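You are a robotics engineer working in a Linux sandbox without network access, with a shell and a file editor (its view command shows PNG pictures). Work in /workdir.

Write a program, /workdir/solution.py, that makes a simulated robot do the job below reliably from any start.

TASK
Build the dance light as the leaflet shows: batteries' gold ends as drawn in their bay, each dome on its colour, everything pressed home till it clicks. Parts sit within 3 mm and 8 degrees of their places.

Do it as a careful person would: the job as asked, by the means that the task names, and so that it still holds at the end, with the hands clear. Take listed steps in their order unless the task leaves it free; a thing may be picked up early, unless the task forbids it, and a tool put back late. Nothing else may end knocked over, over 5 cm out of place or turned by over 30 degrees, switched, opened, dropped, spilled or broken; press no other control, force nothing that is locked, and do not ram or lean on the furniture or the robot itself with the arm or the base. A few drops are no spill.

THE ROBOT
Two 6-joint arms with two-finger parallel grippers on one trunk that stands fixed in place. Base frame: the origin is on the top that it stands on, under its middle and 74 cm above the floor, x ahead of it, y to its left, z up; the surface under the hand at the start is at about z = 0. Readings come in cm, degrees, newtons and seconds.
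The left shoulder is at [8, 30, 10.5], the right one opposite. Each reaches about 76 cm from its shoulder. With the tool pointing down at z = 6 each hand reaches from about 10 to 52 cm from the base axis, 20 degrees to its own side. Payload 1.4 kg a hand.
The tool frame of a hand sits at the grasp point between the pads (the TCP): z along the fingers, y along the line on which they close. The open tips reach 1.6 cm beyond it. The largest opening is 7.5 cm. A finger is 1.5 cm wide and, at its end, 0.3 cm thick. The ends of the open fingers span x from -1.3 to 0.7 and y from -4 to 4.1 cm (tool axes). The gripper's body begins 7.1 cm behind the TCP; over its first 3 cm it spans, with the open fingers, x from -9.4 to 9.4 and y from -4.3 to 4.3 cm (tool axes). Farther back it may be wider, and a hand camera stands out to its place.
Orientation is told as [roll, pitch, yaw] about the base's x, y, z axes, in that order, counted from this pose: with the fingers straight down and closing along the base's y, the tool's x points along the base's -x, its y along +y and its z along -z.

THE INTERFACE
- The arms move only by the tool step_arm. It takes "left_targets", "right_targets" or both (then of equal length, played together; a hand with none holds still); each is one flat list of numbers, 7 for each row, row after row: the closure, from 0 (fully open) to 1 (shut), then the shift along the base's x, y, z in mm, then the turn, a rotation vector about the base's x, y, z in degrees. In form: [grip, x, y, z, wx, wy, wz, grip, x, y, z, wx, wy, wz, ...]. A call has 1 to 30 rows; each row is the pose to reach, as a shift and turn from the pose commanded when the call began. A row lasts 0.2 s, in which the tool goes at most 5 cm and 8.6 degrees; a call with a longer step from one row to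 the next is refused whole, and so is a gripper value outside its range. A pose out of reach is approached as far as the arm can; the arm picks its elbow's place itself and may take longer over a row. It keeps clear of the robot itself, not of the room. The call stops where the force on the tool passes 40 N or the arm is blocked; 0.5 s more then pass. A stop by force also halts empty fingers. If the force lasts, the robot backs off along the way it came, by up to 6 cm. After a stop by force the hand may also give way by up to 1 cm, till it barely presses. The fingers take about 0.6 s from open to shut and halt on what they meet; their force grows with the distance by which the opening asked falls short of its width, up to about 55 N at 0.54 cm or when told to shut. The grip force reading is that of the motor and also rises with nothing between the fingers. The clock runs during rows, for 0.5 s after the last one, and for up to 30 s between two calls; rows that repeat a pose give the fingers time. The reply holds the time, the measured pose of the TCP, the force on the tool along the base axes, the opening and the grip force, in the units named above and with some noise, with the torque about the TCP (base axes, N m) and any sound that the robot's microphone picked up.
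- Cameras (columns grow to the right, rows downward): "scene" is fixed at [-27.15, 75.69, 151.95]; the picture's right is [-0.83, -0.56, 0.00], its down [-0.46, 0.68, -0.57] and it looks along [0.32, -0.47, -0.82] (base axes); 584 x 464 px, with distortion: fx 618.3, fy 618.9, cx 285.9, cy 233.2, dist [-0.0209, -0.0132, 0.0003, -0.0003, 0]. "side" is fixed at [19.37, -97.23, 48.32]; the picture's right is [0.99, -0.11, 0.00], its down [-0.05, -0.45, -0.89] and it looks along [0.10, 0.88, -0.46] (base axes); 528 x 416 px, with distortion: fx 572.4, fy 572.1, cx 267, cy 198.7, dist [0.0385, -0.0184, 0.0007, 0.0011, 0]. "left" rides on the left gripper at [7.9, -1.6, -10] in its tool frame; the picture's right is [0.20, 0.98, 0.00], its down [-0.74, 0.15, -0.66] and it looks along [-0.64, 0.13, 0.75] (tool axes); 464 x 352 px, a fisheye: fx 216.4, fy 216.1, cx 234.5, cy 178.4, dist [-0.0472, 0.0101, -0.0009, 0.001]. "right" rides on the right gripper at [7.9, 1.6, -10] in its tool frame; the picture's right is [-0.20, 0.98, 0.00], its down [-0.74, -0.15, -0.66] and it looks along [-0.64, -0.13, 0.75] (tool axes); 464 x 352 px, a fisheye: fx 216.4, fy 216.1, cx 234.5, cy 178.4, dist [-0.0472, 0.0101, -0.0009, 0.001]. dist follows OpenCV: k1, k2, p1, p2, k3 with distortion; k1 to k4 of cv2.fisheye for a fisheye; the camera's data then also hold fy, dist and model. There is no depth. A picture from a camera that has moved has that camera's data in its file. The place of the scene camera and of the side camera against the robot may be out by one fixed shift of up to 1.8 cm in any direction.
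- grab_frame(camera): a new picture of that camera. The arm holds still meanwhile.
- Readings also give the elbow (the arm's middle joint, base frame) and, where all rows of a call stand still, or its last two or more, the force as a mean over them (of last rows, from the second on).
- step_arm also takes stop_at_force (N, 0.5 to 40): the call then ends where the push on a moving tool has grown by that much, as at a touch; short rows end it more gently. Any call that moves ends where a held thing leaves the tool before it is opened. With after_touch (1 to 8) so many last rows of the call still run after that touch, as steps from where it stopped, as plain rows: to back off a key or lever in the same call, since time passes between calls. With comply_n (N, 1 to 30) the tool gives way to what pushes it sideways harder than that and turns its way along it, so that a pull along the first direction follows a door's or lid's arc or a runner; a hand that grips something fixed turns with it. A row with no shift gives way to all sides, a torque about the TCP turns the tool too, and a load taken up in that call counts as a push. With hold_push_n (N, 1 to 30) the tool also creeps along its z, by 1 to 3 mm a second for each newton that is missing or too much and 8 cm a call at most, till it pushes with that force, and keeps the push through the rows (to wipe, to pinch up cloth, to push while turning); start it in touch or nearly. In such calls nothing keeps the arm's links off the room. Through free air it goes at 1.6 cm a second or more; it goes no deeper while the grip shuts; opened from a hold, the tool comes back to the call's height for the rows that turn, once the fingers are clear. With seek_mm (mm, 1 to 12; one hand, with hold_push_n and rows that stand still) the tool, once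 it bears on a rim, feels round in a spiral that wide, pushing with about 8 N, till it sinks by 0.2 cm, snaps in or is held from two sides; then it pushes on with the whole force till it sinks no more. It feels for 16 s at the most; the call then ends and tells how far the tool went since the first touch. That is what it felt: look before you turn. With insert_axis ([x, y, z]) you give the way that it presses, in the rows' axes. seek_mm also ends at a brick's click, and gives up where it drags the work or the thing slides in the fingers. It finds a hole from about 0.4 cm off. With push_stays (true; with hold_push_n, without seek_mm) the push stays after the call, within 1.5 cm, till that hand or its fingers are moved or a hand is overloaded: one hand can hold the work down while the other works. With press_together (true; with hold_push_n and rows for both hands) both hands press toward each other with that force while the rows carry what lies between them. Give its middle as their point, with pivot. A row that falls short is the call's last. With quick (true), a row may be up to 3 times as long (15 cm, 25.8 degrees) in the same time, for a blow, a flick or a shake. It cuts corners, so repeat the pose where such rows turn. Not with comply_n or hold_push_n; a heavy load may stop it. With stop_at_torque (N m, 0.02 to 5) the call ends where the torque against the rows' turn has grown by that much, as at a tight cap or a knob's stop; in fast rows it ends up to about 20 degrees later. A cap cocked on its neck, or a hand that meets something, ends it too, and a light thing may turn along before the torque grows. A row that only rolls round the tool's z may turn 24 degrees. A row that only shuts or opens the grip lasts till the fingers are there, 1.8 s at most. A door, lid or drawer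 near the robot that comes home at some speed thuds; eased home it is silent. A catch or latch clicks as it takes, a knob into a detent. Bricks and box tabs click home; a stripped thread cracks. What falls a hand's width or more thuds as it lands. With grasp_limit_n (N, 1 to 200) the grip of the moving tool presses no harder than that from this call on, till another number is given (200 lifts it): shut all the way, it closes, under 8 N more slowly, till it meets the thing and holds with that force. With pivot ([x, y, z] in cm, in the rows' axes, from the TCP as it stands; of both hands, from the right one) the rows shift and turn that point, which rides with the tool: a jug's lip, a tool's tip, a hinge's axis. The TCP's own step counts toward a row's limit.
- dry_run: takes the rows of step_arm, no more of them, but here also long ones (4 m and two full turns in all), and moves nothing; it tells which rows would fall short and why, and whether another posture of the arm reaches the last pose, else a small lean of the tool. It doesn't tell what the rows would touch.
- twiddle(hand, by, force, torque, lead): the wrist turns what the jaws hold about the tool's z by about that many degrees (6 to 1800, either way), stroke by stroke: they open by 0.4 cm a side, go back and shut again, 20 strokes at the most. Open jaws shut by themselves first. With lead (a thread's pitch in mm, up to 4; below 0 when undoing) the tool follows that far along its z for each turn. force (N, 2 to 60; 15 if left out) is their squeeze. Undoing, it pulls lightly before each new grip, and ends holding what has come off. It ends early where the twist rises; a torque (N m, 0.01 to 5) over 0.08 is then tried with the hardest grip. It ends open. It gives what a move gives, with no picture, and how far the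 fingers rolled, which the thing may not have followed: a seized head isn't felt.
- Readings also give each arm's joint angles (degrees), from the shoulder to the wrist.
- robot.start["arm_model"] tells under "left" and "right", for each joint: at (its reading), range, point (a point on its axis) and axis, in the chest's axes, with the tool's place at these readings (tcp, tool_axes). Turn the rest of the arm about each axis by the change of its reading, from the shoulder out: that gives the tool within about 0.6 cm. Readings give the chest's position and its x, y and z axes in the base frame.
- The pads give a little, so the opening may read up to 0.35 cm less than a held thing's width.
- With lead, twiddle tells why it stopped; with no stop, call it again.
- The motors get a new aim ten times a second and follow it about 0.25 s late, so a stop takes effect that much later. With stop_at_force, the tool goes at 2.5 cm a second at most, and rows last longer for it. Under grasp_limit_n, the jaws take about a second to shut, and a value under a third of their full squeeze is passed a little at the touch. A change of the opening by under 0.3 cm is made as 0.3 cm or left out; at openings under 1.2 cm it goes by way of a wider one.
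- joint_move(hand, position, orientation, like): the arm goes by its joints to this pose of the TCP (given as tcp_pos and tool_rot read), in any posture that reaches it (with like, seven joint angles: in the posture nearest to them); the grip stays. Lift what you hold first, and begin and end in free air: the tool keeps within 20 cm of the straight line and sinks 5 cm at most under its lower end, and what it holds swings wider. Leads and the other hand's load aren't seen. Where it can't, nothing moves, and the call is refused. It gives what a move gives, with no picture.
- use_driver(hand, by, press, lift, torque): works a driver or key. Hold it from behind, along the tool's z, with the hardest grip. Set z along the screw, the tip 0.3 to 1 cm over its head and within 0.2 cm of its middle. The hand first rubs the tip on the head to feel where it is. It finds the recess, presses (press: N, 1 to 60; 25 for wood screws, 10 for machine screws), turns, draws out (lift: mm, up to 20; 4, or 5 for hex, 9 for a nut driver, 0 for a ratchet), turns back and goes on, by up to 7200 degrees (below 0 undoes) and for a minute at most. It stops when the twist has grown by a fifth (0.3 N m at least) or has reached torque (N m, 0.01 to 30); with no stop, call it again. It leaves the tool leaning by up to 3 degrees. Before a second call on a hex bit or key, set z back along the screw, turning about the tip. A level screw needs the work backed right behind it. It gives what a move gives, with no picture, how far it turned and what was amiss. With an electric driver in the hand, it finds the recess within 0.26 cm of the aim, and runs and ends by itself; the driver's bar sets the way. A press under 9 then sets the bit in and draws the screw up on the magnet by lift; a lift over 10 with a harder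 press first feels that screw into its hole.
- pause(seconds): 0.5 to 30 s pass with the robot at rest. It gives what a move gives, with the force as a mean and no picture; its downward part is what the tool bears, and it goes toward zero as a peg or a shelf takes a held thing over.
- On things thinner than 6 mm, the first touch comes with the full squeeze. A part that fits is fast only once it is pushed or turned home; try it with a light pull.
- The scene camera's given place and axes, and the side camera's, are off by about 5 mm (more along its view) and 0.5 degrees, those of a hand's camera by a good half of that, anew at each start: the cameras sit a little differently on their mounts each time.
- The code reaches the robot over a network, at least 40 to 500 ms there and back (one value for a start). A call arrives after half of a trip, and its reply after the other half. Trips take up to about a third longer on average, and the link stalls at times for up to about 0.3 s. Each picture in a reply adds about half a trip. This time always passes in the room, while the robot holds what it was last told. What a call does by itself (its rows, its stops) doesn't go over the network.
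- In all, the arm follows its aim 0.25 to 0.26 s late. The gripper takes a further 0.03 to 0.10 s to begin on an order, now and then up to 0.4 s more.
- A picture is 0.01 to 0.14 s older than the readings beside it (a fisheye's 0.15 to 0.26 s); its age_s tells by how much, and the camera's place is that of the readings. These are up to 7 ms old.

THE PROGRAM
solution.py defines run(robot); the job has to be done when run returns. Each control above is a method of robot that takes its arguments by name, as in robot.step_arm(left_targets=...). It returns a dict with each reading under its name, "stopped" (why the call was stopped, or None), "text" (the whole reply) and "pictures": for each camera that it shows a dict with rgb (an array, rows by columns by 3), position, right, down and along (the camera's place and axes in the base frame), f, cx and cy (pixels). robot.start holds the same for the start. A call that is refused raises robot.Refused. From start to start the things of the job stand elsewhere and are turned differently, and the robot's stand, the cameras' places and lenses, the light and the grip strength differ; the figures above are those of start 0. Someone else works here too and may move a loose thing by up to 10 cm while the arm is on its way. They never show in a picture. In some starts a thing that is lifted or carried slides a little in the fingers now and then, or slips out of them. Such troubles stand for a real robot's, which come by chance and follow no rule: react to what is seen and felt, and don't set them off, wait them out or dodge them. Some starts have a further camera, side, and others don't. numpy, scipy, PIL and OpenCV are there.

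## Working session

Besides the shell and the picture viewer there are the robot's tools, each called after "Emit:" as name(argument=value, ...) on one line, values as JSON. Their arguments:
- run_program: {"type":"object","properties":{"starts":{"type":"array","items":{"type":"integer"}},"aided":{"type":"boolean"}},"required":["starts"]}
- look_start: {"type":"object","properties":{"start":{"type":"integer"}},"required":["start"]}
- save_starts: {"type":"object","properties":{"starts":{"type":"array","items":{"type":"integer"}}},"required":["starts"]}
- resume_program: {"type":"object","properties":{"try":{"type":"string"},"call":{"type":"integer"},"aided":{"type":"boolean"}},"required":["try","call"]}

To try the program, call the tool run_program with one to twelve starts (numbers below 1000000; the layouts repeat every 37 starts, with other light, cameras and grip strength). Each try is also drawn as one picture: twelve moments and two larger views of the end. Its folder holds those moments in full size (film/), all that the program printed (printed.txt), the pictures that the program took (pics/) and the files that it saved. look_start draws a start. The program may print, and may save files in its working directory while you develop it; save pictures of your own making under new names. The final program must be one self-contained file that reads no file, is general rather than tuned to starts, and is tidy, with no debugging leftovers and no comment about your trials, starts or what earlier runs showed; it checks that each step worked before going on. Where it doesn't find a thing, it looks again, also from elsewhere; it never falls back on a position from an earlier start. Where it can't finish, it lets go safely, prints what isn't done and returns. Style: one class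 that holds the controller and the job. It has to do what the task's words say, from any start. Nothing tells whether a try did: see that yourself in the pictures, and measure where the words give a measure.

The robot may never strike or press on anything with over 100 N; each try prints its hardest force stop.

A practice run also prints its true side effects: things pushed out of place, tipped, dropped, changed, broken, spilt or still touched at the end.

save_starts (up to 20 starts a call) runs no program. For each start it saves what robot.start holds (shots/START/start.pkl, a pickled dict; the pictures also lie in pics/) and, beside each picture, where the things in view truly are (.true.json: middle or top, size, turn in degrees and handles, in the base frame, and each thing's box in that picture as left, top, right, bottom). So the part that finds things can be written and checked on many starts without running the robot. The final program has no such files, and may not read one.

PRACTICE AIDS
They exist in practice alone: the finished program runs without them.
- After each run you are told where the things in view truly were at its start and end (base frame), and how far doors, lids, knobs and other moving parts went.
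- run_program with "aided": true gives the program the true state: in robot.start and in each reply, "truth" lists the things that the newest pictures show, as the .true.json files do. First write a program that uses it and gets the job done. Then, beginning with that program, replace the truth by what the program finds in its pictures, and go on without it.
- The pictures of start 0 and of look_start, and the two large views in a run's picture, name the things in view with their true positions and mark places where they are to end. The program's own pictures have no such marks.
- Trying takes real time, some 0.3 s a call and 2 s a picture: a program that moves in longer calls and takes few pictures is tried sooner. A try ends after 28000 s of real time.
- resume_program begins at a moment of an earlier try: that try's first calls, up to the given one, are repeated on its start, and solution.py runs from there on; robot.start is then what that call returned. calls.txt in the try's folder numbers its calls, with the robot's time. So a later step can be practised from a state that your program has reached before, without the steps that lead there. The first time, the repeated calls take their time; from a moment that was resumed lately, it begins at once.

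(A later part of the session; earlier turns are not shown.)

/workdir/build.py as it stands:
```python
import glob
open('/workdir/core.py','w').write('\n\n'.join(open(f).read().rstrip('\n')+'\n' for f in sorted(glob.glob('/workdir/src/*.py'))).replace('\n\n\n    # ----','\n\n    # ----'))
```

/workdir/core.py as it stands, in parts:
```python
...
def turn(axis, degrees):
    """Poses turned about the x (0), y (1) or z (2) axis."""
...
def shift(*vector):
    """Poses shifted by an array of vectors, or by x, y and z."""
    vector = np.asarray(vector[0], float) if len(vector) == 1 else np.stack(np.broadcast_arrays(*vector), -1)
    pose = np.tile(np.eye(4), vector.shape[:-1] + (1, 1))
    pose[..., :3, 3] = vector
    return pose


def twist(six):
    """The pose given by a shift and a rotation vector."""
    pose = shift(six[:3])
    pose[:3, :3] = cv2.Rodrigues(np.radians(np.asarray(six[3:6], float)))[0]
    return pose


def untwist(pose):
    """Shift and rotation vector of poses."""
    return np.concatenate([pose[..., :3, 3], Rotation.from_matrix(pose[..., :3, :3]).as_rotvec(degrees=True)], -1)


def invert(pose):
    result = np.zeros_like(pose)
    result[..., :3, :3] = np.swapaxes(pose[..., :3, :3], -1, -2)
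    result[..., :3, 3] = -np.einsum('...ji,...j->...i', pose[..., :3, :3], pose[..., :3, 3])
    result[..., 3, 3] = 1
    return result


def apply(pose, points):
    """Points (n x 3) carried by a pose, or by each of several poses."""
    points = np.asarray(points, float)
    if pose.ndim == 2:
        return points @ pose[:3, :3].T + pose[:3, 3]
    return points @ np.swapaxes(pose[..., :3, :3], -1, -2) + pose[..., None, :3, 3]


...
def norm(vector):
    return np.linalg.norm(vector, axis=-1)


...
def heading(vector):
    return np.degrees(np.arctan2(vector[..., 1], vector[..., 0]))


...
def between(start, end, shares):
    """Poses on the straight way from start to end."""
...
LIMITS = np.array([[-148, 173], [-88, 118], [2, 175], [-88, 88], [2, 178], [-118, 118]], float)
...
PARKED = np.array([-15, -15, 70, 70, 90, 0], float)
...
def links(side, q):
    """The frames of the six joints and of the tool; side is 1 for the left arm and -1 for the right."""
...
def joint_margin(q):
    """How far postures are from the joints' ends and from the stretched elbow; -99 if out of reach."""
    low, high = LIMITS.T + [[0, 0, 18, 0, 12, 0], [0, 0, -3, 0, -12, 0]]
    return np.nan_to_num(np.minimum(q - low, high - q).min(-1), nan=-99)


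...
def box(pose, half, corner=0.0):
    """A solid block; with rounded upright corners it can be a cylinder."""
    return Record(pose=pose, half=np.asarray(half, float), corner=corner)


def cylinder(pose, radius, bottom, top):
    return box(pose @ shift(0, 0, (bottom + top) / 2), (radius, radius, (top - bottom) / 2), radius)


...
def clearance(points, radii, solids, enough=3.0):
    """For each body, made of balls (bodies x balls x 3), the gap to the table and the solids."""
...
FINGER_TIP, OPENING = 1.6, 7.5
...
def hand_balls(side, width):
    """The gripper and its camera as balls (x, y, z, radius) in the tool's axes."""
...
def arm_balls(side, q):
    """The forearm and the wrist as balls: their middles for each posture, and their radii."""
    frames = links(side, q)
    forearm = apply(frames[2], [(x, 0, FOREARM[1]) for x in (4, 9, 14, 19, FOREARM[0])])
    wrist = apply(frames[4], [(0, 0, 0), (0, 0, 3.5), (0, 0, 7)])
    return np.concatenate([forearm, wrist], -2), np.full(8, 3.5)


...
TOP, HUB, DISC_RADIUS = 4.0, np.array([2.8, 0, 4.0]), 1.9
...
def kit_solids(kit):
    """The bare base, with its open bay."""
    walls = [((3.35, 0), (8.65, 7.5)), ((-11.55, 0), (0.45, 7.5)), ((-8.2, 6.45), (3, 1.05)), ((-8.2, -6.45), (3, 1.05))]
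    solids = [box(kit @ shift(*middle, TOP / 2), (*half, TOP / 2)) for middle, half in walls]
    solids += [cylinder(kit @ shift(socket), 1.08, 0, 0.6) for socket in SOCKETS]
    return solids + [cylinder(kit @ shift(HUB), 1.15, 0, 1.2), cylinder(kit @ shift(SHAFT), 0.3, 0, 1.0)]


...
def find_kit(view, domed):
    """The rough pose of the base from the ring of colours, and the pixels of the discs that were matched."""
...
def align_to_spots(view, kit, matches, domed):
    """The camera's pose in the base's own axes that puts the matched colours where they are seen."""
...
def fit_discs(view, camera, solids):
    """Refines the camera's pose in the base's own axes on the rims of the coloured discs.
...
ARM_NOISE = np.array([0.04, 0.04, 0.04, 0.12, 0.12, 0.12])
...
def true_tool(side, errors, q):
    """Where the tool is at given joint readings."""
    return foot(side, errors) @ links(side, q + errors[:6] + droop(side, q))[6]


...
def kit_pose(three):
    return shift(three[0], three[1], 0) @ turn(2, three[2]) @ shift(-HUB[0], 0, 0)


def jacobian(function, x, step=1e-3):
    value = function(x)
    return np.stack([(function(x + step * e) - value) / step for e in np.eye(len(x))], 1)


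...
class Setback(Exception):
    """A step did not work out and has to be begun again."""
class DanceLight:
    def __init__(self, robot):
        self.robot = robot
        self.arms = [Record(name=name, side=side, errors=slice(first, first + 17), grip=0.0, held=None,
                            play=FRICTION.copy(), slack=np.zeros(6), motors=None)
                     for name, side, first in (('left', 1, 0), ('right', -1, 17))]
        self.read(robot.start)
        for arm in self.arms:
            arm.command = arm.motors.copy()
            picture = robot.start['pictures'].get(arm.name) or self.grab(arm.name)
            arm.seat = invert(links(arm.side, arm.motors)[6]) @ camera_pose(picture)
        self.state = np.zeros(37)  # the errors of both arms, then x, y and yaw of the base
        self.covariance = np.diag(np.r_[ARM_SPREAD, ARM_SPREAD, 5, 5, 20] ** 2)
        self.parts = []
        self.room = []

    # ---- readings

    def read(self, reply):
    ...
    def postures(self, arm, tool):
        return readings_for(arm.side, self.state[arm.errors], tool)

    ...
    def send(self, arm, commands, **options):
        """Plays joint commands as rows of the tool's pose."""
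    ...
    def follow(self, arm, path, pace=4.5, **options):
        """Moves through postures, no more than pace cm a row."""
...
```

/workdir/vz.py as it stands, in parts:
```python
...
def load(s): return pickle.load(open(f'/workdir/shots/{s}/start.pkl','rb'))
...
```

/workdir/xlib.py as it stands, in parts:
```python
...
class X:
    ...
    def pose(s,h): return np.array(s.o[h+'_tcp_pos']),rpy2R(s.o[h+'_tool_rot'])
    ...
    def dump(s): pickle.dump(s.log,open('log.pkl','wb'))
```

```bash
cd /workdir && cat >> src/k_control.py <<'EOF'

    def solids(self, arm, ignore=()):
        """All that the arm has to keep clear of."""
        solids = self.room + kit_solids(self.kit)
        for part in self.parts:
            if part.pose is not None and part is not arm.held and not any(part is other for other in ignore):
                solids = solids + part_solids(part.kind, self.place_of(part))
        other = self.other(arm)
        frames = links(other.side, other.q)
        return solids + [box(frames[6] @ shift(0, 0, -10), (10.5, 7, 12)), box(frames[2] @ shift(14, 0, 4), (18, 4, 6)),
                         box(frames[1] @ shift(0, 0, 13), (4, 5, 17)), cylinder(shift(6, 30, 0), 5.5, 0, 14),
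                         cylinder(shift(6, -30, 0), 5.5, 0, 14), cylinder(shift(-1, 0, 0), 7, 0, 40)]

    def gap(self, arm, q, width=None, ignore=(), load=True):
        """How far the arm, with what it holds, is from everything else at each posture."""
        balls = hand_balls(arm.side, arm.width if width is None else width)
        if load and arm.held:
            outline = apply(arm.held.grasp, skin(arm.held.kind, 8))
            balls = np.vstack([balls, np.c_[outline, np.zeros(len(outline))]])
        points, radii = arm_balls(arm.side, q + self.state[arm.errors][:6])
        return clearance(np.concatenate([apply(self.tool(arm, q), balls[:, :3]), points], 1),
                         np.r_[balls[:, 3], radii], self.solids(arm, ignore))

    def route(self, arm, goal):
        """The corners of a way to a posture that keeps clear of everything."""
        def lifted(q):
            tool = self.tool(arm, q)
            ways = [shift(0, 0, rise) @ tool @ shift(0, 0, -back) for rise, back in ((4, 0), (2, 5), (10, 0), (6, 9))]
            folded = [q + share * (PARKED - q) * [0, 1, 1, 0, 0, 0] for share in (0.3, 0.6, 1)]
            return [[]] + [[via] for via in list(self.postures(arm, np.array(ways))) + folded if joint_margin(via) > 0]

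        def is_clear(a, b):
            key = (a.tobytes(), b.tobytes())
            if key not in checked:
                path = np.linspace(a, b, 3 + int(np.abs(b - a).max() / 2.5))
                away = np.abs(path[:, None] - [arm.q, goal]).max(2)
                checked[key] = np.all(self.gap(arm, path) > np.minimum((ends - 0.25 + 0.06 * away).min(1), 2.0))
            return checked[key]
        checked, ends = {}, self.gap(arm, np.array([arm.q, goal]))
        ways = [[arm.q] + first + middle + last + [goal] for first in lifted(arm.q) for last in lifted(goal)
                for middle in ([], [np.r_[(arm.q[0] + goal[0]) / 2, PARKED[1:]]])]
        for way in sorted(ways, key=lambda way: sum(20 + np.abs(b - a).max() for a, b in zip(way, way[1:]))):
            if all(is_clear(a, b) for a, b in zip(way, way[1:])):
                return way[1:]
        raise Setback('no clear way for the %s arm' % arm.name)

    def travel(self, arm, goal):
        for corner in self.route(arm, goal):
            if not self.follow(arm, [corner]):
                raise Setback('the %s arm was stopped on its way' % arm.name)

    def glide(self, arm, tool, pace=1.5, **options):
        """Moves the tool along a straight line."""
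        start = self.tool(arm)
        count = 2 + int(norm(tool[:3, 3] - start[:3, 3]))
        path = self.postures(arm, between(start, tool, np.linspace(0, 1, count)[1:]))
        if np.isnan(path).any():
            raise Setback('out of reach')
        return self.follow(arm, np.clip(path, *LIMITS.T), pace, **options)

    def settle(self, arm, tool, tolerance=0.05):
        """Nudges the joints till the tool rests at the pose."""
        for _ in range(4):
            miss = untwist(invert(tool) @ self.tool(arm))
            if norm(miss[:3]) < tolerance and norm(miss[3:]) < 1:
                break
            self.follow(arm, [self.postures(arm, tool)])

    def set_grip(self, arm, width, **options):
        arm.grip = float(np.clip(1 - width / OPENING, 0, 1))
        self.send(arm, np.tile(arm.command, (2, 1)), **options)

    # ---- looking

    def viewpoints(self, arm, target, reach, steepest=35, count=1500, gap=2.5):
        """Postures from which the camera sees the target clear of the fingers, at most so far from straight down."""
        random = self.random
        slant, azimuth = steepest * np.sqrt(random.uniform(0, 1, count)), random.uniform(-180, 180, count)
        sight = turn(2, azimuth) @ turn(1, 180 - slant) @ turn(2, random.uniform(-180, 180, count))
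        tools = (shift(target) @ sight @ shift(0, 0, -reach) @ turn(1, random.uniform(10, 24, count))
                 @ shift(-arm.seat[:3, 3]))
        q = self.postures(arm, tools)
        q = q[joint_margin(q) > 5][:250]
        return q[self.gap(arm, q) > gap] if len(q) else q

    def sight_kit(self, arm, view):
        """Learns from a picture of the base where it stands and how the arm is truly built."""
        domed = [part.colour for part in self.parts if part.kind == 'dome' and part.built]
        solids = kit_solids(np.eye(4))[4:]
        solids += [solid for part in self.parts if part.built for solid in part_solids(part.kind, part.seat)]
        kit, matches = find_kit(view, domed)
        fit = kit is not None and fit_discs(view, align_to_spots(view, kit, matches, domed), solids)
        if not fit:
            return False
        camera, spread = fit

        def misfit(state):
            errors = state[arm.errors]
            expected = invert(kit_pose(state[34:])) @ true_tool(arm.side, errors, arm.q) @ arm.seat @ twist(errors[11:])
            return untwist(shift(-HUB) @ expected @ invert(camera) @ shift(HUB))
        spread = spread + np.diag(ARM_NOISE ** 2)
        slope, miss = jacobian(misfit, self.state), misfit(self.state)
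        if miss @ np.linalg.solve(slope @ self.covariance @ slope.T + spread, miss) > 40:
            self.forget_kit(5, 20)
            self.state[34:] = *apply(kit, HUB)[:2], heading(kit[:3, 0])
        state = self.state
        for _ in range(3):
            slope = jacobian(misfit, state)
            gain = self.covariance @ slope.T @ np.linalg.inv(slope @ self.covariance @ slope.T + spread)
            state = self.state - gain @ (misfit(state) + slope @ (self.state - state))
        self.state, self.covariance = state, self.covariance - gain @ slope @ self.covariance
        self.note('kit', arm.name, miss, misfit(state), state[34:])
        return True

    def forget_kit(self, shifted, turned):
        """Allows for the base having been moved by about so much."""
        self.covariance[34:, 34:] += np.diag([shifted, shifted, turned]) ** 2

    def calibrate(self, arm):
        """Looks at the base from postures that differ as much as may be."""
        hub = apply(self.kit, HUB)
        choices = np.vstack([self.viewpoints(arm, hub, reach, 50) for reach in (15, 20)])
        chosen = [arm.q]
        for _ in range(7):
            apart = norm((choices[:, None] - chosen) * [1, 1, 1, 1, 1, 0.7]).min(1)
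            chosen.append(choices[apart.argmax()])
        chosen = chosen[1:]
        while chosen:
            chosen.sort(key=lambda q: np.abs(q - arm.q).max())
            self.travel(arm, chosen.pop(0))
            self.sight_kit(arm, self.look(arm))

    def note(self, *what):
        pass
EOF
python3 - <<'EOF'
import re
s=open('/workdir/src/k_control.py').read()
s=s.replace("        self.room = []\n","        self.room = []\n        self.random = np.random.default_rng(0)\n")
open('/workdir/src/k_control.py','w').write(s)
EOF
cat > dev.py <<'EOF'
"""development harness: logs all calls, prints notes"""
import sys, pickle, time, traceback
sys.path.insert(0,'/workdir')
import core
from core import *
np.set_printoptions(precision=2,suppress=True,linewidth=200)
class Spy:
    def __init__(s,r):
        s._r=r; s.start=r.start; s.Refused=r.Refused; s.n=0; s.truth=r.start.get('truth'); s.f=open('calls.pkl','wb')
    def __getattr__(s,name):
        def call(**k):
            o=getattr(s._r,name)(**k); s.n+=1
            if o.get('truth'): s.truth=o['truth']
            pickle.dump((s.n,name,k,{a:b for a,b in o.items() if a!='pictures'}),s.f); s.f.flush()
            return o
        return call
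class Dev(DanceLight):
    def __init__(s,robot):
        s.vf=open('views.pkl','wb'); s.nv=0; s.tag=''; s.t0=time.time()
        super().__init__(Spy(robot))
    def note(s,*w):
        print(f"[{s.robot.n} {s.reply['time']:.0f}s]",*[(round(float(x),2) if isinstance(x,(float,np.floating)) else x) for x in w],flush=True)
    def look(s,arm):
        v=super().look(arm); v.n=s.nv; s.nv+=1
        pickle.dump(dict(vars(v),arm=arm.name,q=arm.q,seat=arm.seat,width=arm.width,tag=s.tag,call=s.robot.n,state=s.state.copy(),truth=s.robot.truth,
            held=arm.held and dict(vars(arm.held))),s.vf); s.vf.flush()
        return v
    def show(s,arm,*w):
        o=s.reply; T=s.tool(arm)
        s.note(*w,arm.name[0],'p',T[:3,3],'F',arm.force,'T',np.array(o[arm.name+'_torque']),'w',arm.width,o[arm.name+'_grip_force'],'cmd-q',arm.command-arm.motors,o['stopped'] or '',[l for l in o['text'].split('\n') if ':' not in l or not l.startswith(('left','right','time','chest'))])
    def save_state(s):
        pickle.dump((s.state,s.covariance,[(a.seat,a.slack,a.command,a.play,a.grip) for a in s.arms],s.robot.n),open('state.pkl','wb'))
    def load_state(s,run):
        s.state,s.covariance,A,n=pickle.load(open(f'/workdir/runs/{run}/state.pkl','rb'))
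        for a,x in zip(s.arms,A): a.seat,a.slack,a.command,a.play,a.grip=x; a.q=a.motors-a.slack
def stream(path):
    out=[]
    with open(path,'rb') as f:
        while True:
            try: out.append(pickle.load(f))
            except (EOFError,pickle.UnpicklingError): return out
def views(run):
    import glob
    return [Record(**d) for d in stream(glob.glob(f'/workdir/runs/{run}*')[0]+'/views.pkl')]
def calls(run):
    import glob
    return stream(glob.glob(f'/workdir/runs/{run}*')[0]+'/calls.pkl')
EOF
cat > solution.py <<'EOF'
import sys
sys.path.insert(0,'/workdir')
from dev import *
def run(robot):
    d=Dev(robot)
    for a in d.arms: d.follow(a,[PARKED])
    d.state[34:]=30,3,0
    d.room=[box(shift(63,5,15),(15,60,15)),box(shift(30,3,4),(25,55,5))]
    for a in d.arms:
        Q=d.viewpoints(a,[30,3,4],30); d.travel(a,Q[np.abs(Q-a.q).max(1).argmin()])
        d.note(d.sight_kit(a,d.look(a)))
        d.calibrate(a)
        d.note('errors',d.state[a.errors],'sd',np.sqrt(np.diag(d.covariance))[a.errors],'play',a.play)
        T=d.tool(a)
        for k in range(8):
            G=shift(d.random.normal(0,1,3)*(1 if k%2 else .2)+[0,0,.3])@T
            d.glide(a,G); m=[untwist(G@invert(d.tool(a)))[3:]]; e=[d.tool(a)[:3,3]-G[:3,3]]
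            for i in range(3):
                d.follow(a,[d.postures(a,G)]); e.append(d.tool(a)[:3,3]-G[:3,3])
            d.note('settle',*e,a.command-a.motors)
        d.travel(a,PARKED)
    d.save_state()
    d.note('real',time.time()-d.t0,[t for t in robot.start['truth'] if 'base' in t['name']],d.kit[:3,3])
EOF
python3 build.py && python3 -c "import dev"
```

```text
(no output)
```

Emit:
run_program(starts=[0,1], aided=true)

```text
start 0: the program ran to its end; ended at 129 s after 104 calls; force stops 0; side effects: none; picture: runs/006_start0/film.png
truly, at the start (base frame, cm): dance light base middle [34.9, -7.5, 2.6], turned -81.0 degrees; battery middle [25.5, 18.2, 2.1], turned -90.0 degrees; battery middle [25.5, 12.6, 2.1], turned -90.0 degrees; battery cover middle [28.0, 26.0, 1.7], turned -90.0 degrees; led bulb middle [43.5, 31.8, 0.7], turned 43.0 degrees; led bulb middle [33.0, 6.8, 0.7], turned 37.0 degrees; led bulb middle [43.1, 24.3, 1.5], turned -114.0 degrees; led bulb middle [46.8, 12.7, 1.5], turned 122.0 degrees; led bulb middle [51.3, 30.4, 0.7], turned 56.0 degrees; led bulb middle [32.0, 14.0, 1.5], turned 119.0 degrees; red dome middle [45.2, -50.8, 1.4], turned -161.0 degrees; orange dome middle [15.4, -27.4, 1.4], turned -179.0 degrees; yellow dome middle [29.5, -41.7, 2.2], turned 66.0 degrees; green dome middle [17.0, -32.8, 1.4], turned 65.0 degrees; blue dome middle [30.5, -27.8, 2.5], turned -90.0 degrees; purple dome middle [24.0, -24.6, 2.2], turned -129.0 degrees
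truly, at the end (base frame, cm): dance light base middle [34.9, -7.5, 2.6], turned -81.0 degrees; battery middle [25.5, 18.2, 2.1], turned -90.0 degrees; battery middle [25.5, 12.6, 2.1], turned -90.0 degrees; battery cover middle [28.0, 26.0, 1.7], turned -90.0 degrees; led bulb middle [43.5, 31.8, 0.7], turned 43.0 degrees; led bulb middle [43.1, 24.3, 1.5], turned -114.0 degrees; led bulb middle [46.8, 12.7, 1.5], turned 122.0 degrees; led bulb middle [51.3, 30.4, 0.7], turned 56.0 degrees; led bulb middle [32.0, 14.0, 1.5], turned 119.0 degrees; red dome middle [45.2, -50.8, 1.4], turned -161.0 degrees; orange dome middle [15.4, -27.4, 1.4], turned -179.0 degrees; yellow dome middle [29.5, -41.7, 2.2], turned 66.0 degrees; green dome middle [17.0, -32.8, 1.4], turned 65.0 degrees; blue dome middle [30.5, -27.8, 2.5], turned -90.0 degrees; purple dome middle [24.0, -24.6, 2.2], turned -129.0 degrees; speed wheel middle [35.7, -44.1, 1.7], turned 89.0 degrees
2 -0.04 -0.  ] [-0.21 -1.1   0.81 -0.66  0.51  0.26]
[54 67s] kit right [ 0.03 -0.15 -1.24 -3.59  0.28  2.6 ] [ 0.   -0.    0.01 -0.09  0.03  0.03] [ 36.2  -10.07 -80.74]
[54 67s] True
[56 71s] kit right [ 0.64  0.11  0.15 -1.35 -0.72 -0.02] [ 0.    0.01  0.   -0.15 -0.   -0.05] [ 36.28  -9.89 -81.09]
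[58 73s] kit right [ 0.11  0.14 -0.02 -0.34  0.05 -0.11] [ 0.01  0.03 -0.01 -0.22  0.02 -0.07] [ 36.38  -9.96 -80.97]
[60 76s] kit right [ 0.07  0.03  0.03 -0.26 -0.14  0.06] [ 0.02  0.01  0.01 -0.16 -0.07  0.03] [ 36.4   -9.92 -80.93]
[62 78s] kit right [-0.03  0.12  0.05 -0.31  0.41 -0.07] [-0.01  0.03  0.01 -0.2   0.18 -0.04] [ 36.35  -9.9  -80.91]
[65 84s] kit right [-0.06  0.02  0.09  0.22 -0.23 -0.11] [-0.01 -0.    0.02  0.09 -0.09 -0.04] [ 36.24  -9.96 -81.01]
[68 88s] kit right [ 0.01 -0.05  0.01 -0.02  0.07  0.05] [ 0.01 -0.02  0.01 -0.01  0.05  0.04] [ 36.24  -9.97 -80.99]
[71 92s] kit right [ 0.06  0.05  0.06  0.1  -0.04  0.02] [ 0.03  0.02  0.03  0.06 -0.04  0.01] [ 36.28  -9.91 -80.95]
[71 92s] errors [ 0.63  0.27  0.16 -4.73  0.74  2.52 -0.58  0.01  0.07 -0.21 -1.15 -0.15  0.13 -0.6  -0.35  0.27  0.32] sd [0.59 0.46 0.6  0.65 0.17 0.34 0.58 0.51 0.33 0.28 0.36 0.07 0.07 0.04 0.08 0.2  0.23] play [0.29 0.69 0.67 0.49 0.45 0.38]
[75 96s] settle [-0.09  0.04 -0.09] [ 0.    0.08 -0.14] [-0.13 -0.16 -0.05] [0.02 0.08 0.05] [-0.36  0.68 -0.47 -0.46 -0.27 -0.3 ]
[79 100s] settle [-0.04 -0.08 -0.02] [ 0.04 -0.03 -0.1 ] [-0.08 -0.16 -0.09] [0.01 0.23 0.24] [ 0.24 -0.59 -0.44 -0.54 -0.27 -0.34]
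[83 104s] settle [-0.12 -0.05 -0.16] [-0.08  0.17  0.16] [ 0.06 -0.02  0.08] [-0.15 -0.18 -0.28] [-0.46  0.42  0.52  0.05 -0.46 -0.49]
[87 109s] settle [-0.02  0.01  0.01] [-0.03 -0.03 -0.07] [-0.07 -0.07  0.02] [0.   0.23 0.18] [-0.4  -0.73 -0.17 -0.51 -0.16 -0.47]
[91 113s] settle [ 0.05 -0.03 -0.08] [ 0.12  0.01 -0.09] [-0.05  0.12  0.04] [-0.03  0.07  0.03] [ 0.13 -0.95  0.93 -0.52  0.35 -0.23]
[95 116s] settle [-0.15 -0.03  0.08] [ 0.1  -0.05 -0.07] [ 0.09 -0.13 -0.07] [-0.14  0.18 -0.08] [ 0.14 -0.87  0.55 -0.45 -0.39 -0.5 ]
[99 120s] settle [0.16 0.03 0.  ] [-0.13 -0.08  0.04] [-0.11 -0.18  0.  ] [0.05 0.11 0.08] [ 0.14  0.38 -0.03 -0.8  -0.25 -0.09]
[103 124s] settle [ 0.31 -0.01  0.19] [-0.19  0.02 -0.14] [-0.06  0.05 -0.11] [0.14 0.13 0.1 ] [-0.34 -0.93 -0.07 -0.35  0.33  0.29]
[104 129s] real 75.51 [{'name': 'dance light base', 'centre': [34.9, -7.5, 2.6], 'size': [24.0, 15.0, 5.2], 'yaw': -81.0, 'tilt': 0, 'foot_top_z': [0.0, 5.2]}] [35.83 -7.15  0.  ]

start 1: the program ran to its end; ended at 115 s after 103 calls; force stops 0; side effects: none; picture: runs/006_start1/film.png
truly, at the start (base frame, cm): dance light base middle [27.4, 4.1, 2.6], turned 89.0 degrees; battery middle [25.5, 28.2, 2.1], turned -90.0 degrees; battery middle [25.5, 22.6, 2.1], turned -90.0 degrees; battery cover middle [28.0, 36.0, 1.7], turned -90.0 degrees; led bulb middle [31.4, 29.8, 1.5], turned 154.0 degrees; led bulb middle [52.4, 29.2, 0.7], turned -110.0 degrees; led bulb middle [48.2, 20.1, 1.5], turned 28.0 degrees; led bulb middle [39.2, 21.6, 1.5], turned -104.0 degrees; led bulb middle [33.0, 20.1, 1.5], turned 128.0 degrees; led bulb middle [37.9, 39.7, 1.5], turned 146.0 degrees; red dome middle [47.2, -32.8, 2.2], turned 50.0 degrees; orange dome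 middle [29.6, -16.3, 2.2], turned 180.0 degrees; yellow dome middle [36.7, -16.6, 2.2], turned -32.0 degrees; green dome middle [17.3, -31.0, 1.4], turned -72.0 degrees; blue dome middle [33.4, -32.0, 2.2], turned -160.0 degrees; purple dome middle [15.9, -16.0, 1.4], turned 123.0 degrees
truly, at the end (base frame, cm): dance light base middle [18.3, 1.3, 2.6], turned 91.0 degrees; battery middle [25.5, 28.2, 2.1], turned -90.0 degrees; battery middle [25.5, 22.6, 2.1], turned -90.0 degrees; battery cover middle [28.0, 36.0, 1.7], turned -90.0 degrees; led bulb middle [31.4, 29.8, 1.5], turned 154.0 degrees; led bulb middle [52.4, 29.2, 0.7], turned -110.0 degrees; led bulb middle [48.2, 20.1, 1.5], turned 28.0 degrees; led bulb middle [39.2, 21.6, 1.5], turned -104.0 degrees; led bulb middle [33.0, 20.1, 1.5], turned 128.0 degrees; led bulb middle [37.9, 39.7, 1.5], turned 146.0 degrees; red dome middle [47.2, -32.8, 2.2], turned 50.0 degrees; orange dome middle [29.6, -16.3, 2.2], turned 180.0 degrees; yellow dome middle [36.7, -16.6, 2.2], turned -32.0 degrees; green dome middle [17.3, -31.0, 1.4], turned -72.0 degrees; blue dome middle [33.4, -32.0, 2.2], turned -160.0 degrees; purple dome middle [15.9, -16.0, 1.4], turned 123.0 degrees
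] [-0.06  0.09  0.05] [-0.17  0.05 -0.11] [-0.24 -0.6   0.27 -0.25 -0.17 -0.12]
[54 60s] kit right [ 1.05  1.15  0.25  2.87 -1.58  1.97] [ 0.   -0.   -0.    0.05 -0.03  0.03] [27.91  6.35 87.73]
[54 60s] True
[56 62s] kit right [ 0.   -0.26  0.43 -0.55 -0.41 -0.46] [ 0.   -0.01 -0.   -0.   -0.01 -0.08] [28.02  6.55 87.93]
[58 65s] kit right [-0.1  -0.06 -0.11  0.1  -0.44  0.05] [ 0.   -0.01 -0.03  0.03 -0.15  0.01] [28.15  6.57 88.09]
[60 67s] kit right [ 0.14 -0.12  0.24 -0.1  -0.48  0.19] [-0.01 -0.02  0.05 -0.02 -0.18  0.22] [28.03  6.52 88.11]
[63 71s] kit right [-0.16 -0.06 -0.01  0.44 -0.05  0.14] [-0.06 -0.03 -0.    0.28 -0.04  0.09] [28.    6.54 88.02]
[65 73s] kit right [-0.01 -0.13 -0.03  0.1   0.22 -0.13] [-0.01 -0.05 -0.01  0.04  0.12 -0.11] [28.03  6.56 88.09]
[67 76s] kit right [ 0.02 -0.09  0.02  0.24 -0.43  0.09] [ 0.01 -0.05  0.01  0.16 -0.25  0.07] [28.01  6.57 88.07]
[70 84s] kit right [-0.07 -0.02  0.01  0.26  0.08 -0.23] [-0.04 -0.02  0.01  0.21  0.08 -0.19] [28.03  6.56 88.1 ]
[70 84s] errors [-0.4  -0.26 -0.36 -1.01  1.44  0.05 -0.16 -0.14  0.17 -0.97 -0.85  0.16  0.31  0.03 -0.01  0.27  0.22] sd [0.58 0.28 0.43 0.5  0.12 0.4  0.57 0.5  0.32 0.24 0.18 0.07 0.08 0.06 0.08 0.21 0.23] play [0.21 0.7  0.5  0.38 0.54 0.46]
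[74 88s] settle [ 0.03 -0.13 -0.34] [-0.06 -0.01  0.04] [0.09 0.05 0.  ] [-0.19 -0.07  0.03] [-0.31 -0.78  0.6   0.01 -0.45 -0.52]
[78 91s] settle [-0.07 -0.11 -0.  ] [ 0.01 -0.01 -0.04] [-0.02 -0.06 -0.05] [ 0.02  0.05 -0.09] [ 0.21 -0.86  0.6  -0.38 -0.4  -0.38]
[82 94s] settle [ 0.11 -0.2  -0.04] [-0.09 -0.03  0.1 ] [-0.  -0.1 -0.1] [-0.17 -0.09 -0.17] [ 0.32  0.55 -0.6   0.05 -0.43  0.43]
[86 98s] settle [ 0.   -0.   -0.11] [-0.07 -0.01 -0.03] [0.19 0.16 0.33] [-0.26 -0.19 -0.19] [ 0.24  0.87  0.23  0.26 -0.2   0.29]
[90 102s] settle [-0.   -0.11 -0.13] [-0.05  0.03 -0.04] [ 0.03 -0.08 -0.09] [0.1  0.19 0.37] [ 0.28 -0.82 -0.26 -0.42 -0.42 -0.07]
[94 105s] settle [ 0.07  0.   -0.02] [ 0.09  0.03 -0.02] [ 0.1  -0.12 -0.14] [-0.04 -0.05  0.05] [ 0.39 -0.97  0.71 -0.53 -0.38  0.52]
[98 108s] settle [-0.06 -0.02  0.02] [-0.12  0.07 -0.07] [ 0.1  -0.2  -0.16] [ 0.07 -0.1  -0.09] [ 0.44 -1.13  0.96 -0.93 -0.49  0.38]
[102 112s] settle [-0.03  0.02  0.02] [ 0.02 -0.32 -0.06] [0.15 0.03 0.06] [ 0.13  0.12 -0.05] [ 0.29 -1.02  1.05 -0.82  0.18  0.2 ]
[103 115s] real 70.9 [{'name': 'dance light base', 'centre': [27.4, 4.1, 2.6], 'size': [24.0, 15.0, 5.2], 'yaw': 89.0, 'tilt': 0, 'foot_top_z': [0.0, 5.2]}] [27.93  3.77  0.  ]
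```

```bash
cd /workdir
cat > solution.py <<'EOF'
import sys
sys.path.insert(0,'/workdir')
from dev import *
def run(robot):
    d=Dev(robot); a=d.arms[0]
    d.follow(a,[[20,15,80,60,85,10.]])
    out=[]
    def go(c,n=1,tag=''):
        d.send(a,np.tile(c,(n,1))); out.append((tag,d.reply['time'],c.copy(),a.motors.copy(),a.force))
    c=a.command.copy()
    for k in range(3): go(c,5,'wait')
    for sg in (-1,1,-1):
        for k in range(14): c=c+sg*.15; go(c,1,'ramp')
        for k in range(2): go(c,5,'wait')
    for amp in (2,-2,1.5,-1.5,1.2,-1.2,1,-1):
        c=c+amp; go(c,1,'step'); go(c,3,'wait')
    for amp in (2,-2,1.5,-1.5,1.2,-1.2):
        d.send(a,np.linspace(c,c+amp,6)[1:]); c=c+amp; out.append(('slow',d.reply['time'],c.copy(),a.motors.copy(),a.force))
    pickle.dump(out,open('fr.pkl','wb'))
EOF
```

```text
(no output)
```

Emit:
run_program(starts=[0])

```text
start 0: the program ran to its end; ended at 86 s after 74 calls; force stops 0; side effects: none; picture: runs/007_start0/film.png
truly, at the start (base frame, cm): dance light base middle [34.9, -7.5, 2.6], turned -81.0 degrees; battery middle [25.5, 18.2, 2.1], turned -90.0 degrees; battery middle [25.5, 12.6, 2.1], turned -90.0 degrees; battery cover middle [28.0, 26.0, 1.7], turned -90.0 degrees; led bulb middle [43.5, 31.8, 0.7], turned 43.0 degrees; led bulb middle [33.0, 6.8, 0.7], turned 37.0 degrees; led bulb middle [43.1, 24.3, 1.5], turned -114.0 degrees; led bulb middle [46.8, 12.7, 1.5], turned 122.0 degrees; led bulb middle [51.3, 30.4, 0.7], turned 56.0 degrees; led bulb middle [32.0, 14.0, 1.5], turned 119.0 degrees; red dome middle [45.2, -50.8, 1.4], turned -161.0 degrees; orange dome middle [15.4, -27.4, 1.4], turned -179.0 degrees; yellow dome middle [29.5, -41.7, 2.2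], turned 66.0 degrees; green dome middle [17.0, -32.8, 1.4], turned 65.0 degrees; blue dome middle [30.5, -27.8, 2.5], turned -90.0 degrees; purple dome middle [24.0, -24.6, 2.2], turned -129.0 degrees
truly, at the end (base frame, cm): dance light base middle [34.9, -7.5, 2.6], turned -81.0 degrees; battery middle [25.5, 18.2, 2.1], turned -90.0 degrees; battery middle [25.5, 12.6, 2.1], turned -90.0 degrees; battery cover middle [28.0, 26.0, 1.7], turned -90.0 degrees; led bulb middle [43.5, 31.8, 0.7], turned 43.0 degrees; led bulb middle [33.0, 6.8, 0.7], turned 37.0 degrees; led bulb middle [43.1, 24.3, 1.5], turned -114.0 degrees; led bulb middle [46.8, 12.7, 1.5], turned 122.0 degrees; led bulb middle [51.3, 30.4, 0.7], turned 56.0 degrees; led bulb middle [32.0, 14.0, 1.5], turned 119.0 degrees; red dome middle [45.2, -50.8, 1.4], turned -161.0 degrees; orange dome middle [15.4, -27.4, 1.4], turned -179.0 degrees; yellow dome middle [29.5, -41.7, 2.2], turned 66.0 degrees; green dome middle [17.0, -32.8, 1.4], turned 65.0 degrees; blue dome middle [30.5, -27.8, 2.5], turned -90.0 degrees; purple dome middle [24.0, -24.6, 2.2], turned -129.0 degrees
```

```bash
cd /workdir && python3 -c "
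import pickle,numpy as np
np.set_printoptions(precision=2,suppress=True,linewidth=200,sign=' ',floatmode='fixed')
o=pickle.load(open('runs/007_start0/fr.pkl','rb'))
c0=o[0][2]
for tag,t,c,q,F in o: print(tag,t,'%.2f'%(c-c0)[0],q-c0,c-q)
"
```

```text
wait 3.2 0.00 [-0.18  1.13 -1.03  0.67  0.09 -0.51] [ 0.18 -1.13  1.03 -0.67 -0.09  0.51]
wait 5.0 0.00 [-0.17  1.13 -1.04  0.67  0.09 -0.49] [ 0.17 -1.13  1.04 -0.67 -0.09  0.49]
wait 6.7 0.00 [-0.16  1.11 -1.01  0.67  0.10 -0.49] [ 0.16 -1.11  1.01 -0.67 -0.10  0.49]
ramp 7.6 -0.15 [-0.10  1.06 -1.14  0.68  0.21 -0.54] [-0.05 -1.21  0.99 -0.83 -0.36  0.39]
ramp 8.6 -0.30 [-0.19  0.71 -0.69  0.14  0.13 -0.46] [-0.11 -1.01  0.39 -0.44 -0.43  0.16]
ramp 9.5 -0.45 [-0.37  0.55 -0.73  0.04  0.05 -0.56] [-0.08 -1.00  0.28 -0.49 -0.50  0.11]
ramp 10.4 -0.60 [-0.43  0.43 -0.71  0.01 -0.01 -0.53] [-0.17 -1.03  0.11 -0.61 -0.59 -0.07]
ramp 11.4 -0.75 [-0.45  0.26 -0.72 -0.35 -0.19 -0.49] [-0.30 -1.01 -0.03 -0.40 -0.56 -0.26]
ramp 12.4 -0.90 [-0.64 -0.30 -0.78 -1.06 -0.41 -0.68] [-0.26 -0.60 -0.12  0.16 -0.49 -0.22]
ramp 13.3 -1.05 [-0.73 -0.32 -0.86 -0.97 -0.55 -0.76] [-0.32 -0.73 -0.19 -0.08 -0.50 -0.29]
ramp 14.3 -1.20 [-0.97 -0.46 -0.83 -1.09 -0.68 -0.72] [-0.23 -0.74 -0.37 -0.11 -0.52 -0.48]
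ramp 15.2 -1.35 [-1.17 -0.61 -0.81 -1.12 -0.98 -1.18] [-0.18 -0.74 -0.54 -0.23 -0.37 -0.17]
ramp 16.1 -1.50 [-1.21 -0.70 -1.03 -1.13 -0.96 -1.06] [-0.29 -0.80 -0.47 -0.37 -0.54 -0.44]
ramp 17.1 -1.65 [-1.50 -0.92 -1.16 -1.28 -1.36 -1.45] [-0.15 -0.73 -0.49 -0.37 -0.29 -0.20]
ramp 18.0 -1.80 [-1.63 -1.15 -1.36 -1.57 -1.42 -1.44] [-0.17 -0.65 -0.44 -0.23 -0.38 -0.36]
ramp 19.0 -1.95 [-1.73 -1.14 -1.55 -1.43 -1.50 -1.80] [-0.22 -0.81 -0.40 -0.52 -0.45 -0.15]
ramp 19.9 -2.10 [-1.87 -1.57 -1.66 -1.84 -1.54 -1.65] [-0.23 -0.53 -0.44 -0.26 -0.56 -0.45]
wait 21.6 -2.10 [-1.91 -1.55 -1.67 -1.85 -1.56 -1.68] [-0.19 -0.55 -0.43 -0.25 -0.54 -0.42]
wait 23.4 -2.10 [-1.92 -1.65 -1.54 -1.98 -1.55 -1.70] [-0.18 -0.45 -0.56 -0.12 -0.55 -0.40]
ramp 24.3 -1.95 [-1.90 -1.62 -1.58 -1.96 -1.59 -1.77] [-0.05 -0.33 -0.37  0.01 -0.36 -0.18]
ramp 25.2 -1.80 [-1.87 -1.61 -1.57 -1.88 -1.59 -1.74] [ 0.07 -0.19 -0.23  0.08 -0.21 -0.06]
ramp 26.1 -1.65 [-1.65 -1.55 -1.61 -1.81 -1.59 -1.70] [-0.00 -0.10 -0.04  0.16 -0.06  0.05]
ramp 27.1 -1.50 [-1.60 -1.58 -1.56 -1.41 -1.58 -1.72] [ 0.10  0.08  0.06 -0.09  0.08  0.22]
ramp 28.2 -1.35 [-1.63 -1.56 -1.27 -1.43 -1.64 -1.72] [ 0.28  0.21 -0.08  0.08  0.29  0.37]
ramp 29.1 -1.20 [-1.48 -1.59 -1.22 -1.25 -1.54 -1.66] [ 0.28  0.39  0.02  0.05  0.34  0.46]
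ramp 30.1 -1.05 [-1.36 -1.36 -1.27 -0.98 -1.46 -1.33] [ 0.31  0.31  0.22 -0.07  0.41  0.28]
ramp 31.0 -0.90 [-1.30 -1.44 -0.92 -1.16 -1.55 -1.27] [ 0.40  0.54  0.02  0.26  0.65  0.37]
ramp 32.0 -0.75 [-1.03 -1.30 -0.98 -0.97 -1.32 -0.92] [ 0.28  0.55  0.23  0.22  0.57  0.17]
ramp 32.9 -0.60 [-0.93 -1.13 -0.59 -1.01 -1.29 -1.05] [ 0.33  0.53 -0.01  0.41  0.69  0.45]
ramp 33.8 -0.45 [-0.72 -0.94 -0.66 -0.81 -0.90 -0.76] [ 0.27  0.49  0.21  0.36  0.45  0.31]
ramp 34.9 -0.30 [-0.63 -0.91 -0.03 -0.76 -0.78 -0.63] [ 0.33  0.61 -0.27  0.46  0.48  0.33]
ramp 35.8 -0.15 [-0.41 -0.88 -0.05 -0.60 -0.72 -0.41] [ 0.26  0.73 -0.10  0.45  0.57  0.26]
ramp 36.8 0.00 [-0.26 -0.59 -0.12 -0.37 -0.51 -0.43] [ 0.26  0.59  0.12  0.37  0.51  0.43]
wait 38.5 0.00 [-0.26 -0.59 -0.12 -0.37 -0.51 -0.43] [ 0.26  0.59  0.12  0.37  0.51  0.43]
wait 40.2 0.00 [-0.24 -0.61 -0.07 -0.40 -0.50 -0.41] [ 0.24  0.61  0.07  0.40  0.50  0.41]
ramp 41.1 -0.15 [-0.32 -0.45 -0.03 -0.31 -0.59 -0.45] [ 0.17  0.30 -0.12  0.16  0.44  0.30]
ramp 42.1 -0.30 [-0.43 -0.52  0.09 -0.35 -0.59 -0.46] [ 0.13  0.22 -0.39  0.05  0.29  0.16]
ramp 43.0 -0.45 [-0.38 -0.45 -0.09 -0.46 -0.49 -0.34] [-0.07 -0.00 -0.36  0.01  0.04 -0.11]
ramp 44.0 -0.60 [-0.38 -0.41 -0.23 -0.45 -0.48 -0.36] [-0.22 -0.19 -0.37 -0.15 -0.12 -0.24]
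ramp 44.9 -0.75 [-0.55 -0.45 -0.32 -0.52 -0.57 -0.43] [-0.20 -0.30 -0.43 -0.23 -0.18 -0.32]
ramp 45.8 -0.90 [-0.78 -0.51 -0.48 -0.59 -0.72 -0.66] [-0.12 -0.39 -0.42 -0.31 -0.18 -0.24]
ramp 46.8 -1.05 [-1.00 -0.50 -0.59 -0.70 -0.80 -0.70] [-0.05 -0.55 -0.46 -0.35 -0.25 -0.35]
ramp 47.7 -1.20 [-0.98 -0.54 -0.61 -0.89 -0.73 -0.88] [-0.22 -0.66 -0.59 -0.31 -0.47 -0.32]
ramp 48.7 -1.35 [-1.10 -0.66 -0.82 -1.05 -0.81 -1.03] [-0.25 -0.69 -0.53 -0.30 -0.54 -0.32]
ramp 49.7 -1.50 [-1.28 -0.94 -0.97 -1.44 -1.06 -1.25] [-0.22 -0.56 -0.53 -0.06 -0.44 -0.25]
ramp 50.6 -1.65 [-1.43 -0.86 -1.37 -1.32 -1.15 -1.31] [-0.22 -0.79 -0.28 -0.33 -0.50 -0.34]
ramp 51.5 -1.80 [-1.61 -1.02 -1.33 -1.41 -1.46 -1.58] [-0.19 -0.78 -0.47 -0.39 -0.34 -0.22]
ramp 52.5 -1.95 [-1.66 -1.43 -1.38 -1.77 -1.46 -1.51] [-0.29 -0.52 -0.57 -0.18 -0.49 -0.44]
ramp 53.4 -2.10 [-1.78 -1.51 -1.47 -1.75 -1.49 -1.80] [-0.32 -0.59 -0.63 -0.35 -0.61 -0.30]
wait 55.2 -2.10 [-1.78 -1.49 -1.52 -1.72 -1.49 -1.81] [-0.32 -0.61 -0.58 -0.38 -0.61 -0.29]
wait 56.9 -2.10 [-1.78 -1.48 -1.58 -1.67 -1.49 -1.81] [-0.32 -0.62 -0.52 -0.43 -0.61 -0.29]
step 57.8 -0.10 [-0.29 -1.15 -0.45 -0.60 -0.25 -0.19] [ 0.19  1.05  0.35  0.50  0.15  0.09]
wait 59.2 -0.10 [-0.30 -1.18 -0.39 -0.66 -0.35 -0.19] [ 0.20  1.08  0.29  0.56  0.25  0.09]
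step 60.1 -2.10 [-1.87 -1.19 -1.56 -1.38 -1.62 -1.83] [-0.23 -0.91 -0.54 -0.72 -0.48 -0.27]
wait 61.4 -2.10 [-1.87 -1.19 -1.56 -1.38 -1.62 -1.83] [-0.23 -0.91 -0.54 -0.72 -0.48 -0.27]
step 62.4 -0.60 [-0.89 -1.04 -1.32 -0.94 -0.89 -0.90] [ 0.29  0.44  0.72  0.34  0.29  0.30]
wait 63.7 -0.60 [-0.88 -1.02 -1.27 -0.90 -0.90 -0.89] [ 0.28  0.42  0.67  0.30  0.30  0.29]
step 64.7 -2.10 [-1.87 -1.09 -1.77 -1.29 -1.72 -1.83] [-0.23 -1.01 -0.33 -0.81 -0.38 -0.27]
wait 66.0 -2.10 [-1.88 -1.16 -1.72 -1.36 -1.71 -1.85] [-0.22 -0.94 -0.38 -0.74 -0.39 -0.25]
step 67.1 -0.90 [-1.10 -1.14 -0.91 -1.27 -1.14 -0.99] [ 0.20  0.24  0.01  0.37  0.24  0.09]
wait 68.5 -0.90 [-1.07 -1.20 -0.75 -1.39 -1.22 -0.96] [ 0.17  0.30 -0.15  0.49  0.32  0.06]
step 69.4 -2.10 [-1.89 -1.59 -0.99 -1.70 -1.87 -1.77] [-0.21 -0.51 -1.11 -0.40 -0.23 -0.33]
wait 70.7 -2.10 [-1.90 -1.58 -1.08 -1.64 -1.82 -1.69] [-0.20 -0.52 -1.02 -0.46 -0.28 -0.41]
step 71.7 -1.10 [-1.26 -1.79 -0.90 -1.31 -1.40 -1.37] [ 0.16  0.69 -0.20  0.21  0.30  0.27]
wait 73.0 -1.10 [-1.29 -1.73 -0.94 -1.24 -1.53 -1.39] [ 0.19  0.63 -0.16  0.14  0.43  0.29]
step 73.9 -2.10 [-1.69 -1.75 -1.05 -1.69 -1.64 -1.61] [-0.41 -0.35 -1.05 -0.41 -0.46 -0.49]
wait 75.3 -2.10 [-1.68 -1.74 -1.09 -1.67 -1.58 -1.52] [-0.42 -0.36 -1.01 -0.43 -0.52 -0.58]
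slow 77.0 -0.10 [-0.24 -0.99 -0.16 -0.80 -0.52 -0.21] [ 0.14  0.89  0.06  0.70  0.42  0.11]
slow 78.7 -2.10 [-1.87 -1.03 -1.72 -1.29 -1.59 -1.74] [-0.23 -1.07 -0.38 -0.81 -0.51 -0.36]
slow 80.5 -0.60 [-1.03 -1.05 -0.76 -1.10 -1.26 -1.07] [ 0.43  0.45  0.16  0.50  0.66  0.47]
slow 82.3 -2.10 [-1.99 -1.43 -1.55 -1.91 -1.97 -1.81] [-0.11 -0.67 -0.55 -0.19 -0.13 -0.29]
slow 84.0 -0.90 [-1.15 -1.44 -1.00 -1.67 -1.43 -1.28] [ 0.25  0.54  0.10  0.77  0.53  0.38]
slow 85.8 -2.10 [-2.07 -1.41 -1.48 -1.64 -2.12 -1.76] [-0.03 -0.69 -0.62 -0.46  0.02 -0.34]
```

```bash
cd /workdir && cat > solution.py <<'EOF'
import sys
sys.path.insert(0,'/workdir')
from dev import *
def run(robot):
    d=Dev(robot); a=d.arms[0]
    d.follow(a,[[20,15,80,60,85,10.]])
    out=[]; tot=np.zeros(3)
    def go(v,n=1,tag='',hold=0):
        nonlocal tot
        rows=[]
        for i in list(range(1,n+1))+[n]*hold: rows+=[0,*(np.array(v)*i/n),0,0,0]
        d.read(d.robot.step_arm(left_targets=[float(x) for x in rows])); tot=tot+v
        out.append((tag,d.reply['time'],tot.copy(),d.reply['left_tcp_pos'],d.reply['left_tool_rot'],a.motors.copy()))
    for k in range(4): go([0,0,0],1,'zero')
    for k in range(6): go([0,0,-.02],1,'tiny')
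    for k in range(16): go([0,0,-1],1,'down1')
    for k in range(6): go([0,0,-5],1,'down5')
    for k in range(6): go([0,0,-5],5,'down5slow')
    for k in range(2): go([0,0,0],20,'long')
    for k in range(16): go([0,0,1],1,'up1',hold=2)
    for k in range(5): go([0,0,10],3,'up10',hold=2)
    pickle.dump((links(1,a.command)[6][:3,3],out),open('fr.pkl','wb'))
EOF
```

```text
(no output)
```

Emit:
run_program(starts=[0])

```text
start 0: the program ran to its end; ended at 81 s after 62 calls; force stops 0; side effects: none; picture: runs/008_start0/film.png
truly, at the start (base frame, cm): dance light base middle [34.9, -7.5, 2.6], turned -81.0 degrees; battery middle [25.5, 18.2, 2.1], turned -90.0 degrees; battery middle [25.5, 12.6, 2.1], turned -90.0 degrees; battery cover middle [28.0, 26.0, 1.7], turned -90.0 degrees; led bulb middle [43.5, 31.8, 0.7], turned 43.0 degrees; led bulb middle [33.0, 6.8, 0.7], turned 37.0 degrees; led bulb middle [43.1, 24.3, 1.5], turned -114.0 degrees; led bulb middle [46.8, 12.7, 1.5], turned 122.0 degrees; led bulb middle [51.3, 30.4, 0.7], turned 56.0 degrees; led bulb middle [32.0, 14.0, 1.5], turned 119.0 degrees; red dome middle [45.2, -50.8, 1.4], turned -161.0 degrees; orange dome middle [15.4, -27.4, 1.4], turned -179.0 degrees; yellow dome middle [29.5, -41.7, 2.2], turned 66.0 degrees; green dome middle [17.0, -32.8, 1.4], turned 65.0 degrees; blue dome middle [30.5, -27.8, 2.5], turned -90.0 degrees; purple dome middle [24.0, -24.6, 2.2], turned -129.0 degrees
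truly, at the end (base frame, cm): dance light base middle [34.9, -7.5, 2.6], turned -81.0 degrees; battery middle [25.5, 18.2, 2.1], turned -90.0 degrees; battery middle [25.5, 12.6, 2.1], turned -90.0 degrees; battery cover middle [28.0, 26.0, 1.7], turned -90.0 degrees; led bulb middle [43.5, 31.8, 0.7], turned 43.0 degrees; led bulb middle [33.0, 6.8, 0.7], turned 37.0 degrees; led bulb middle [43.1, 24.3, 1.5], turned -114.0 degrees; led bulb middle [46.8, 12.7, 1.5], turned 122.0 degrees; led bulb middle [51.3, 30.4, 0.7], turned 56.0 degrees; led bulb middle [32.0, 14.0, 1.5], turned 119.0 degrees; red dome middle [45.2, -50.8, 1.4], turned -161.0 degrees; orange dome middle [15.4, -27.4, 1.4], turned -179.0 degrees; yellow dome middle [29.5, -41.7, 2.2], turned 66.0 degrees; green dome middle [17.0, -32.8, 1.4], turned 65.0 degrees; blue dome middle [30.5, -27.8, 2.5], turned -90.0 degrees; purple dome middle [24.0, -24.6, 2.2], turned -129.0 degrees
```

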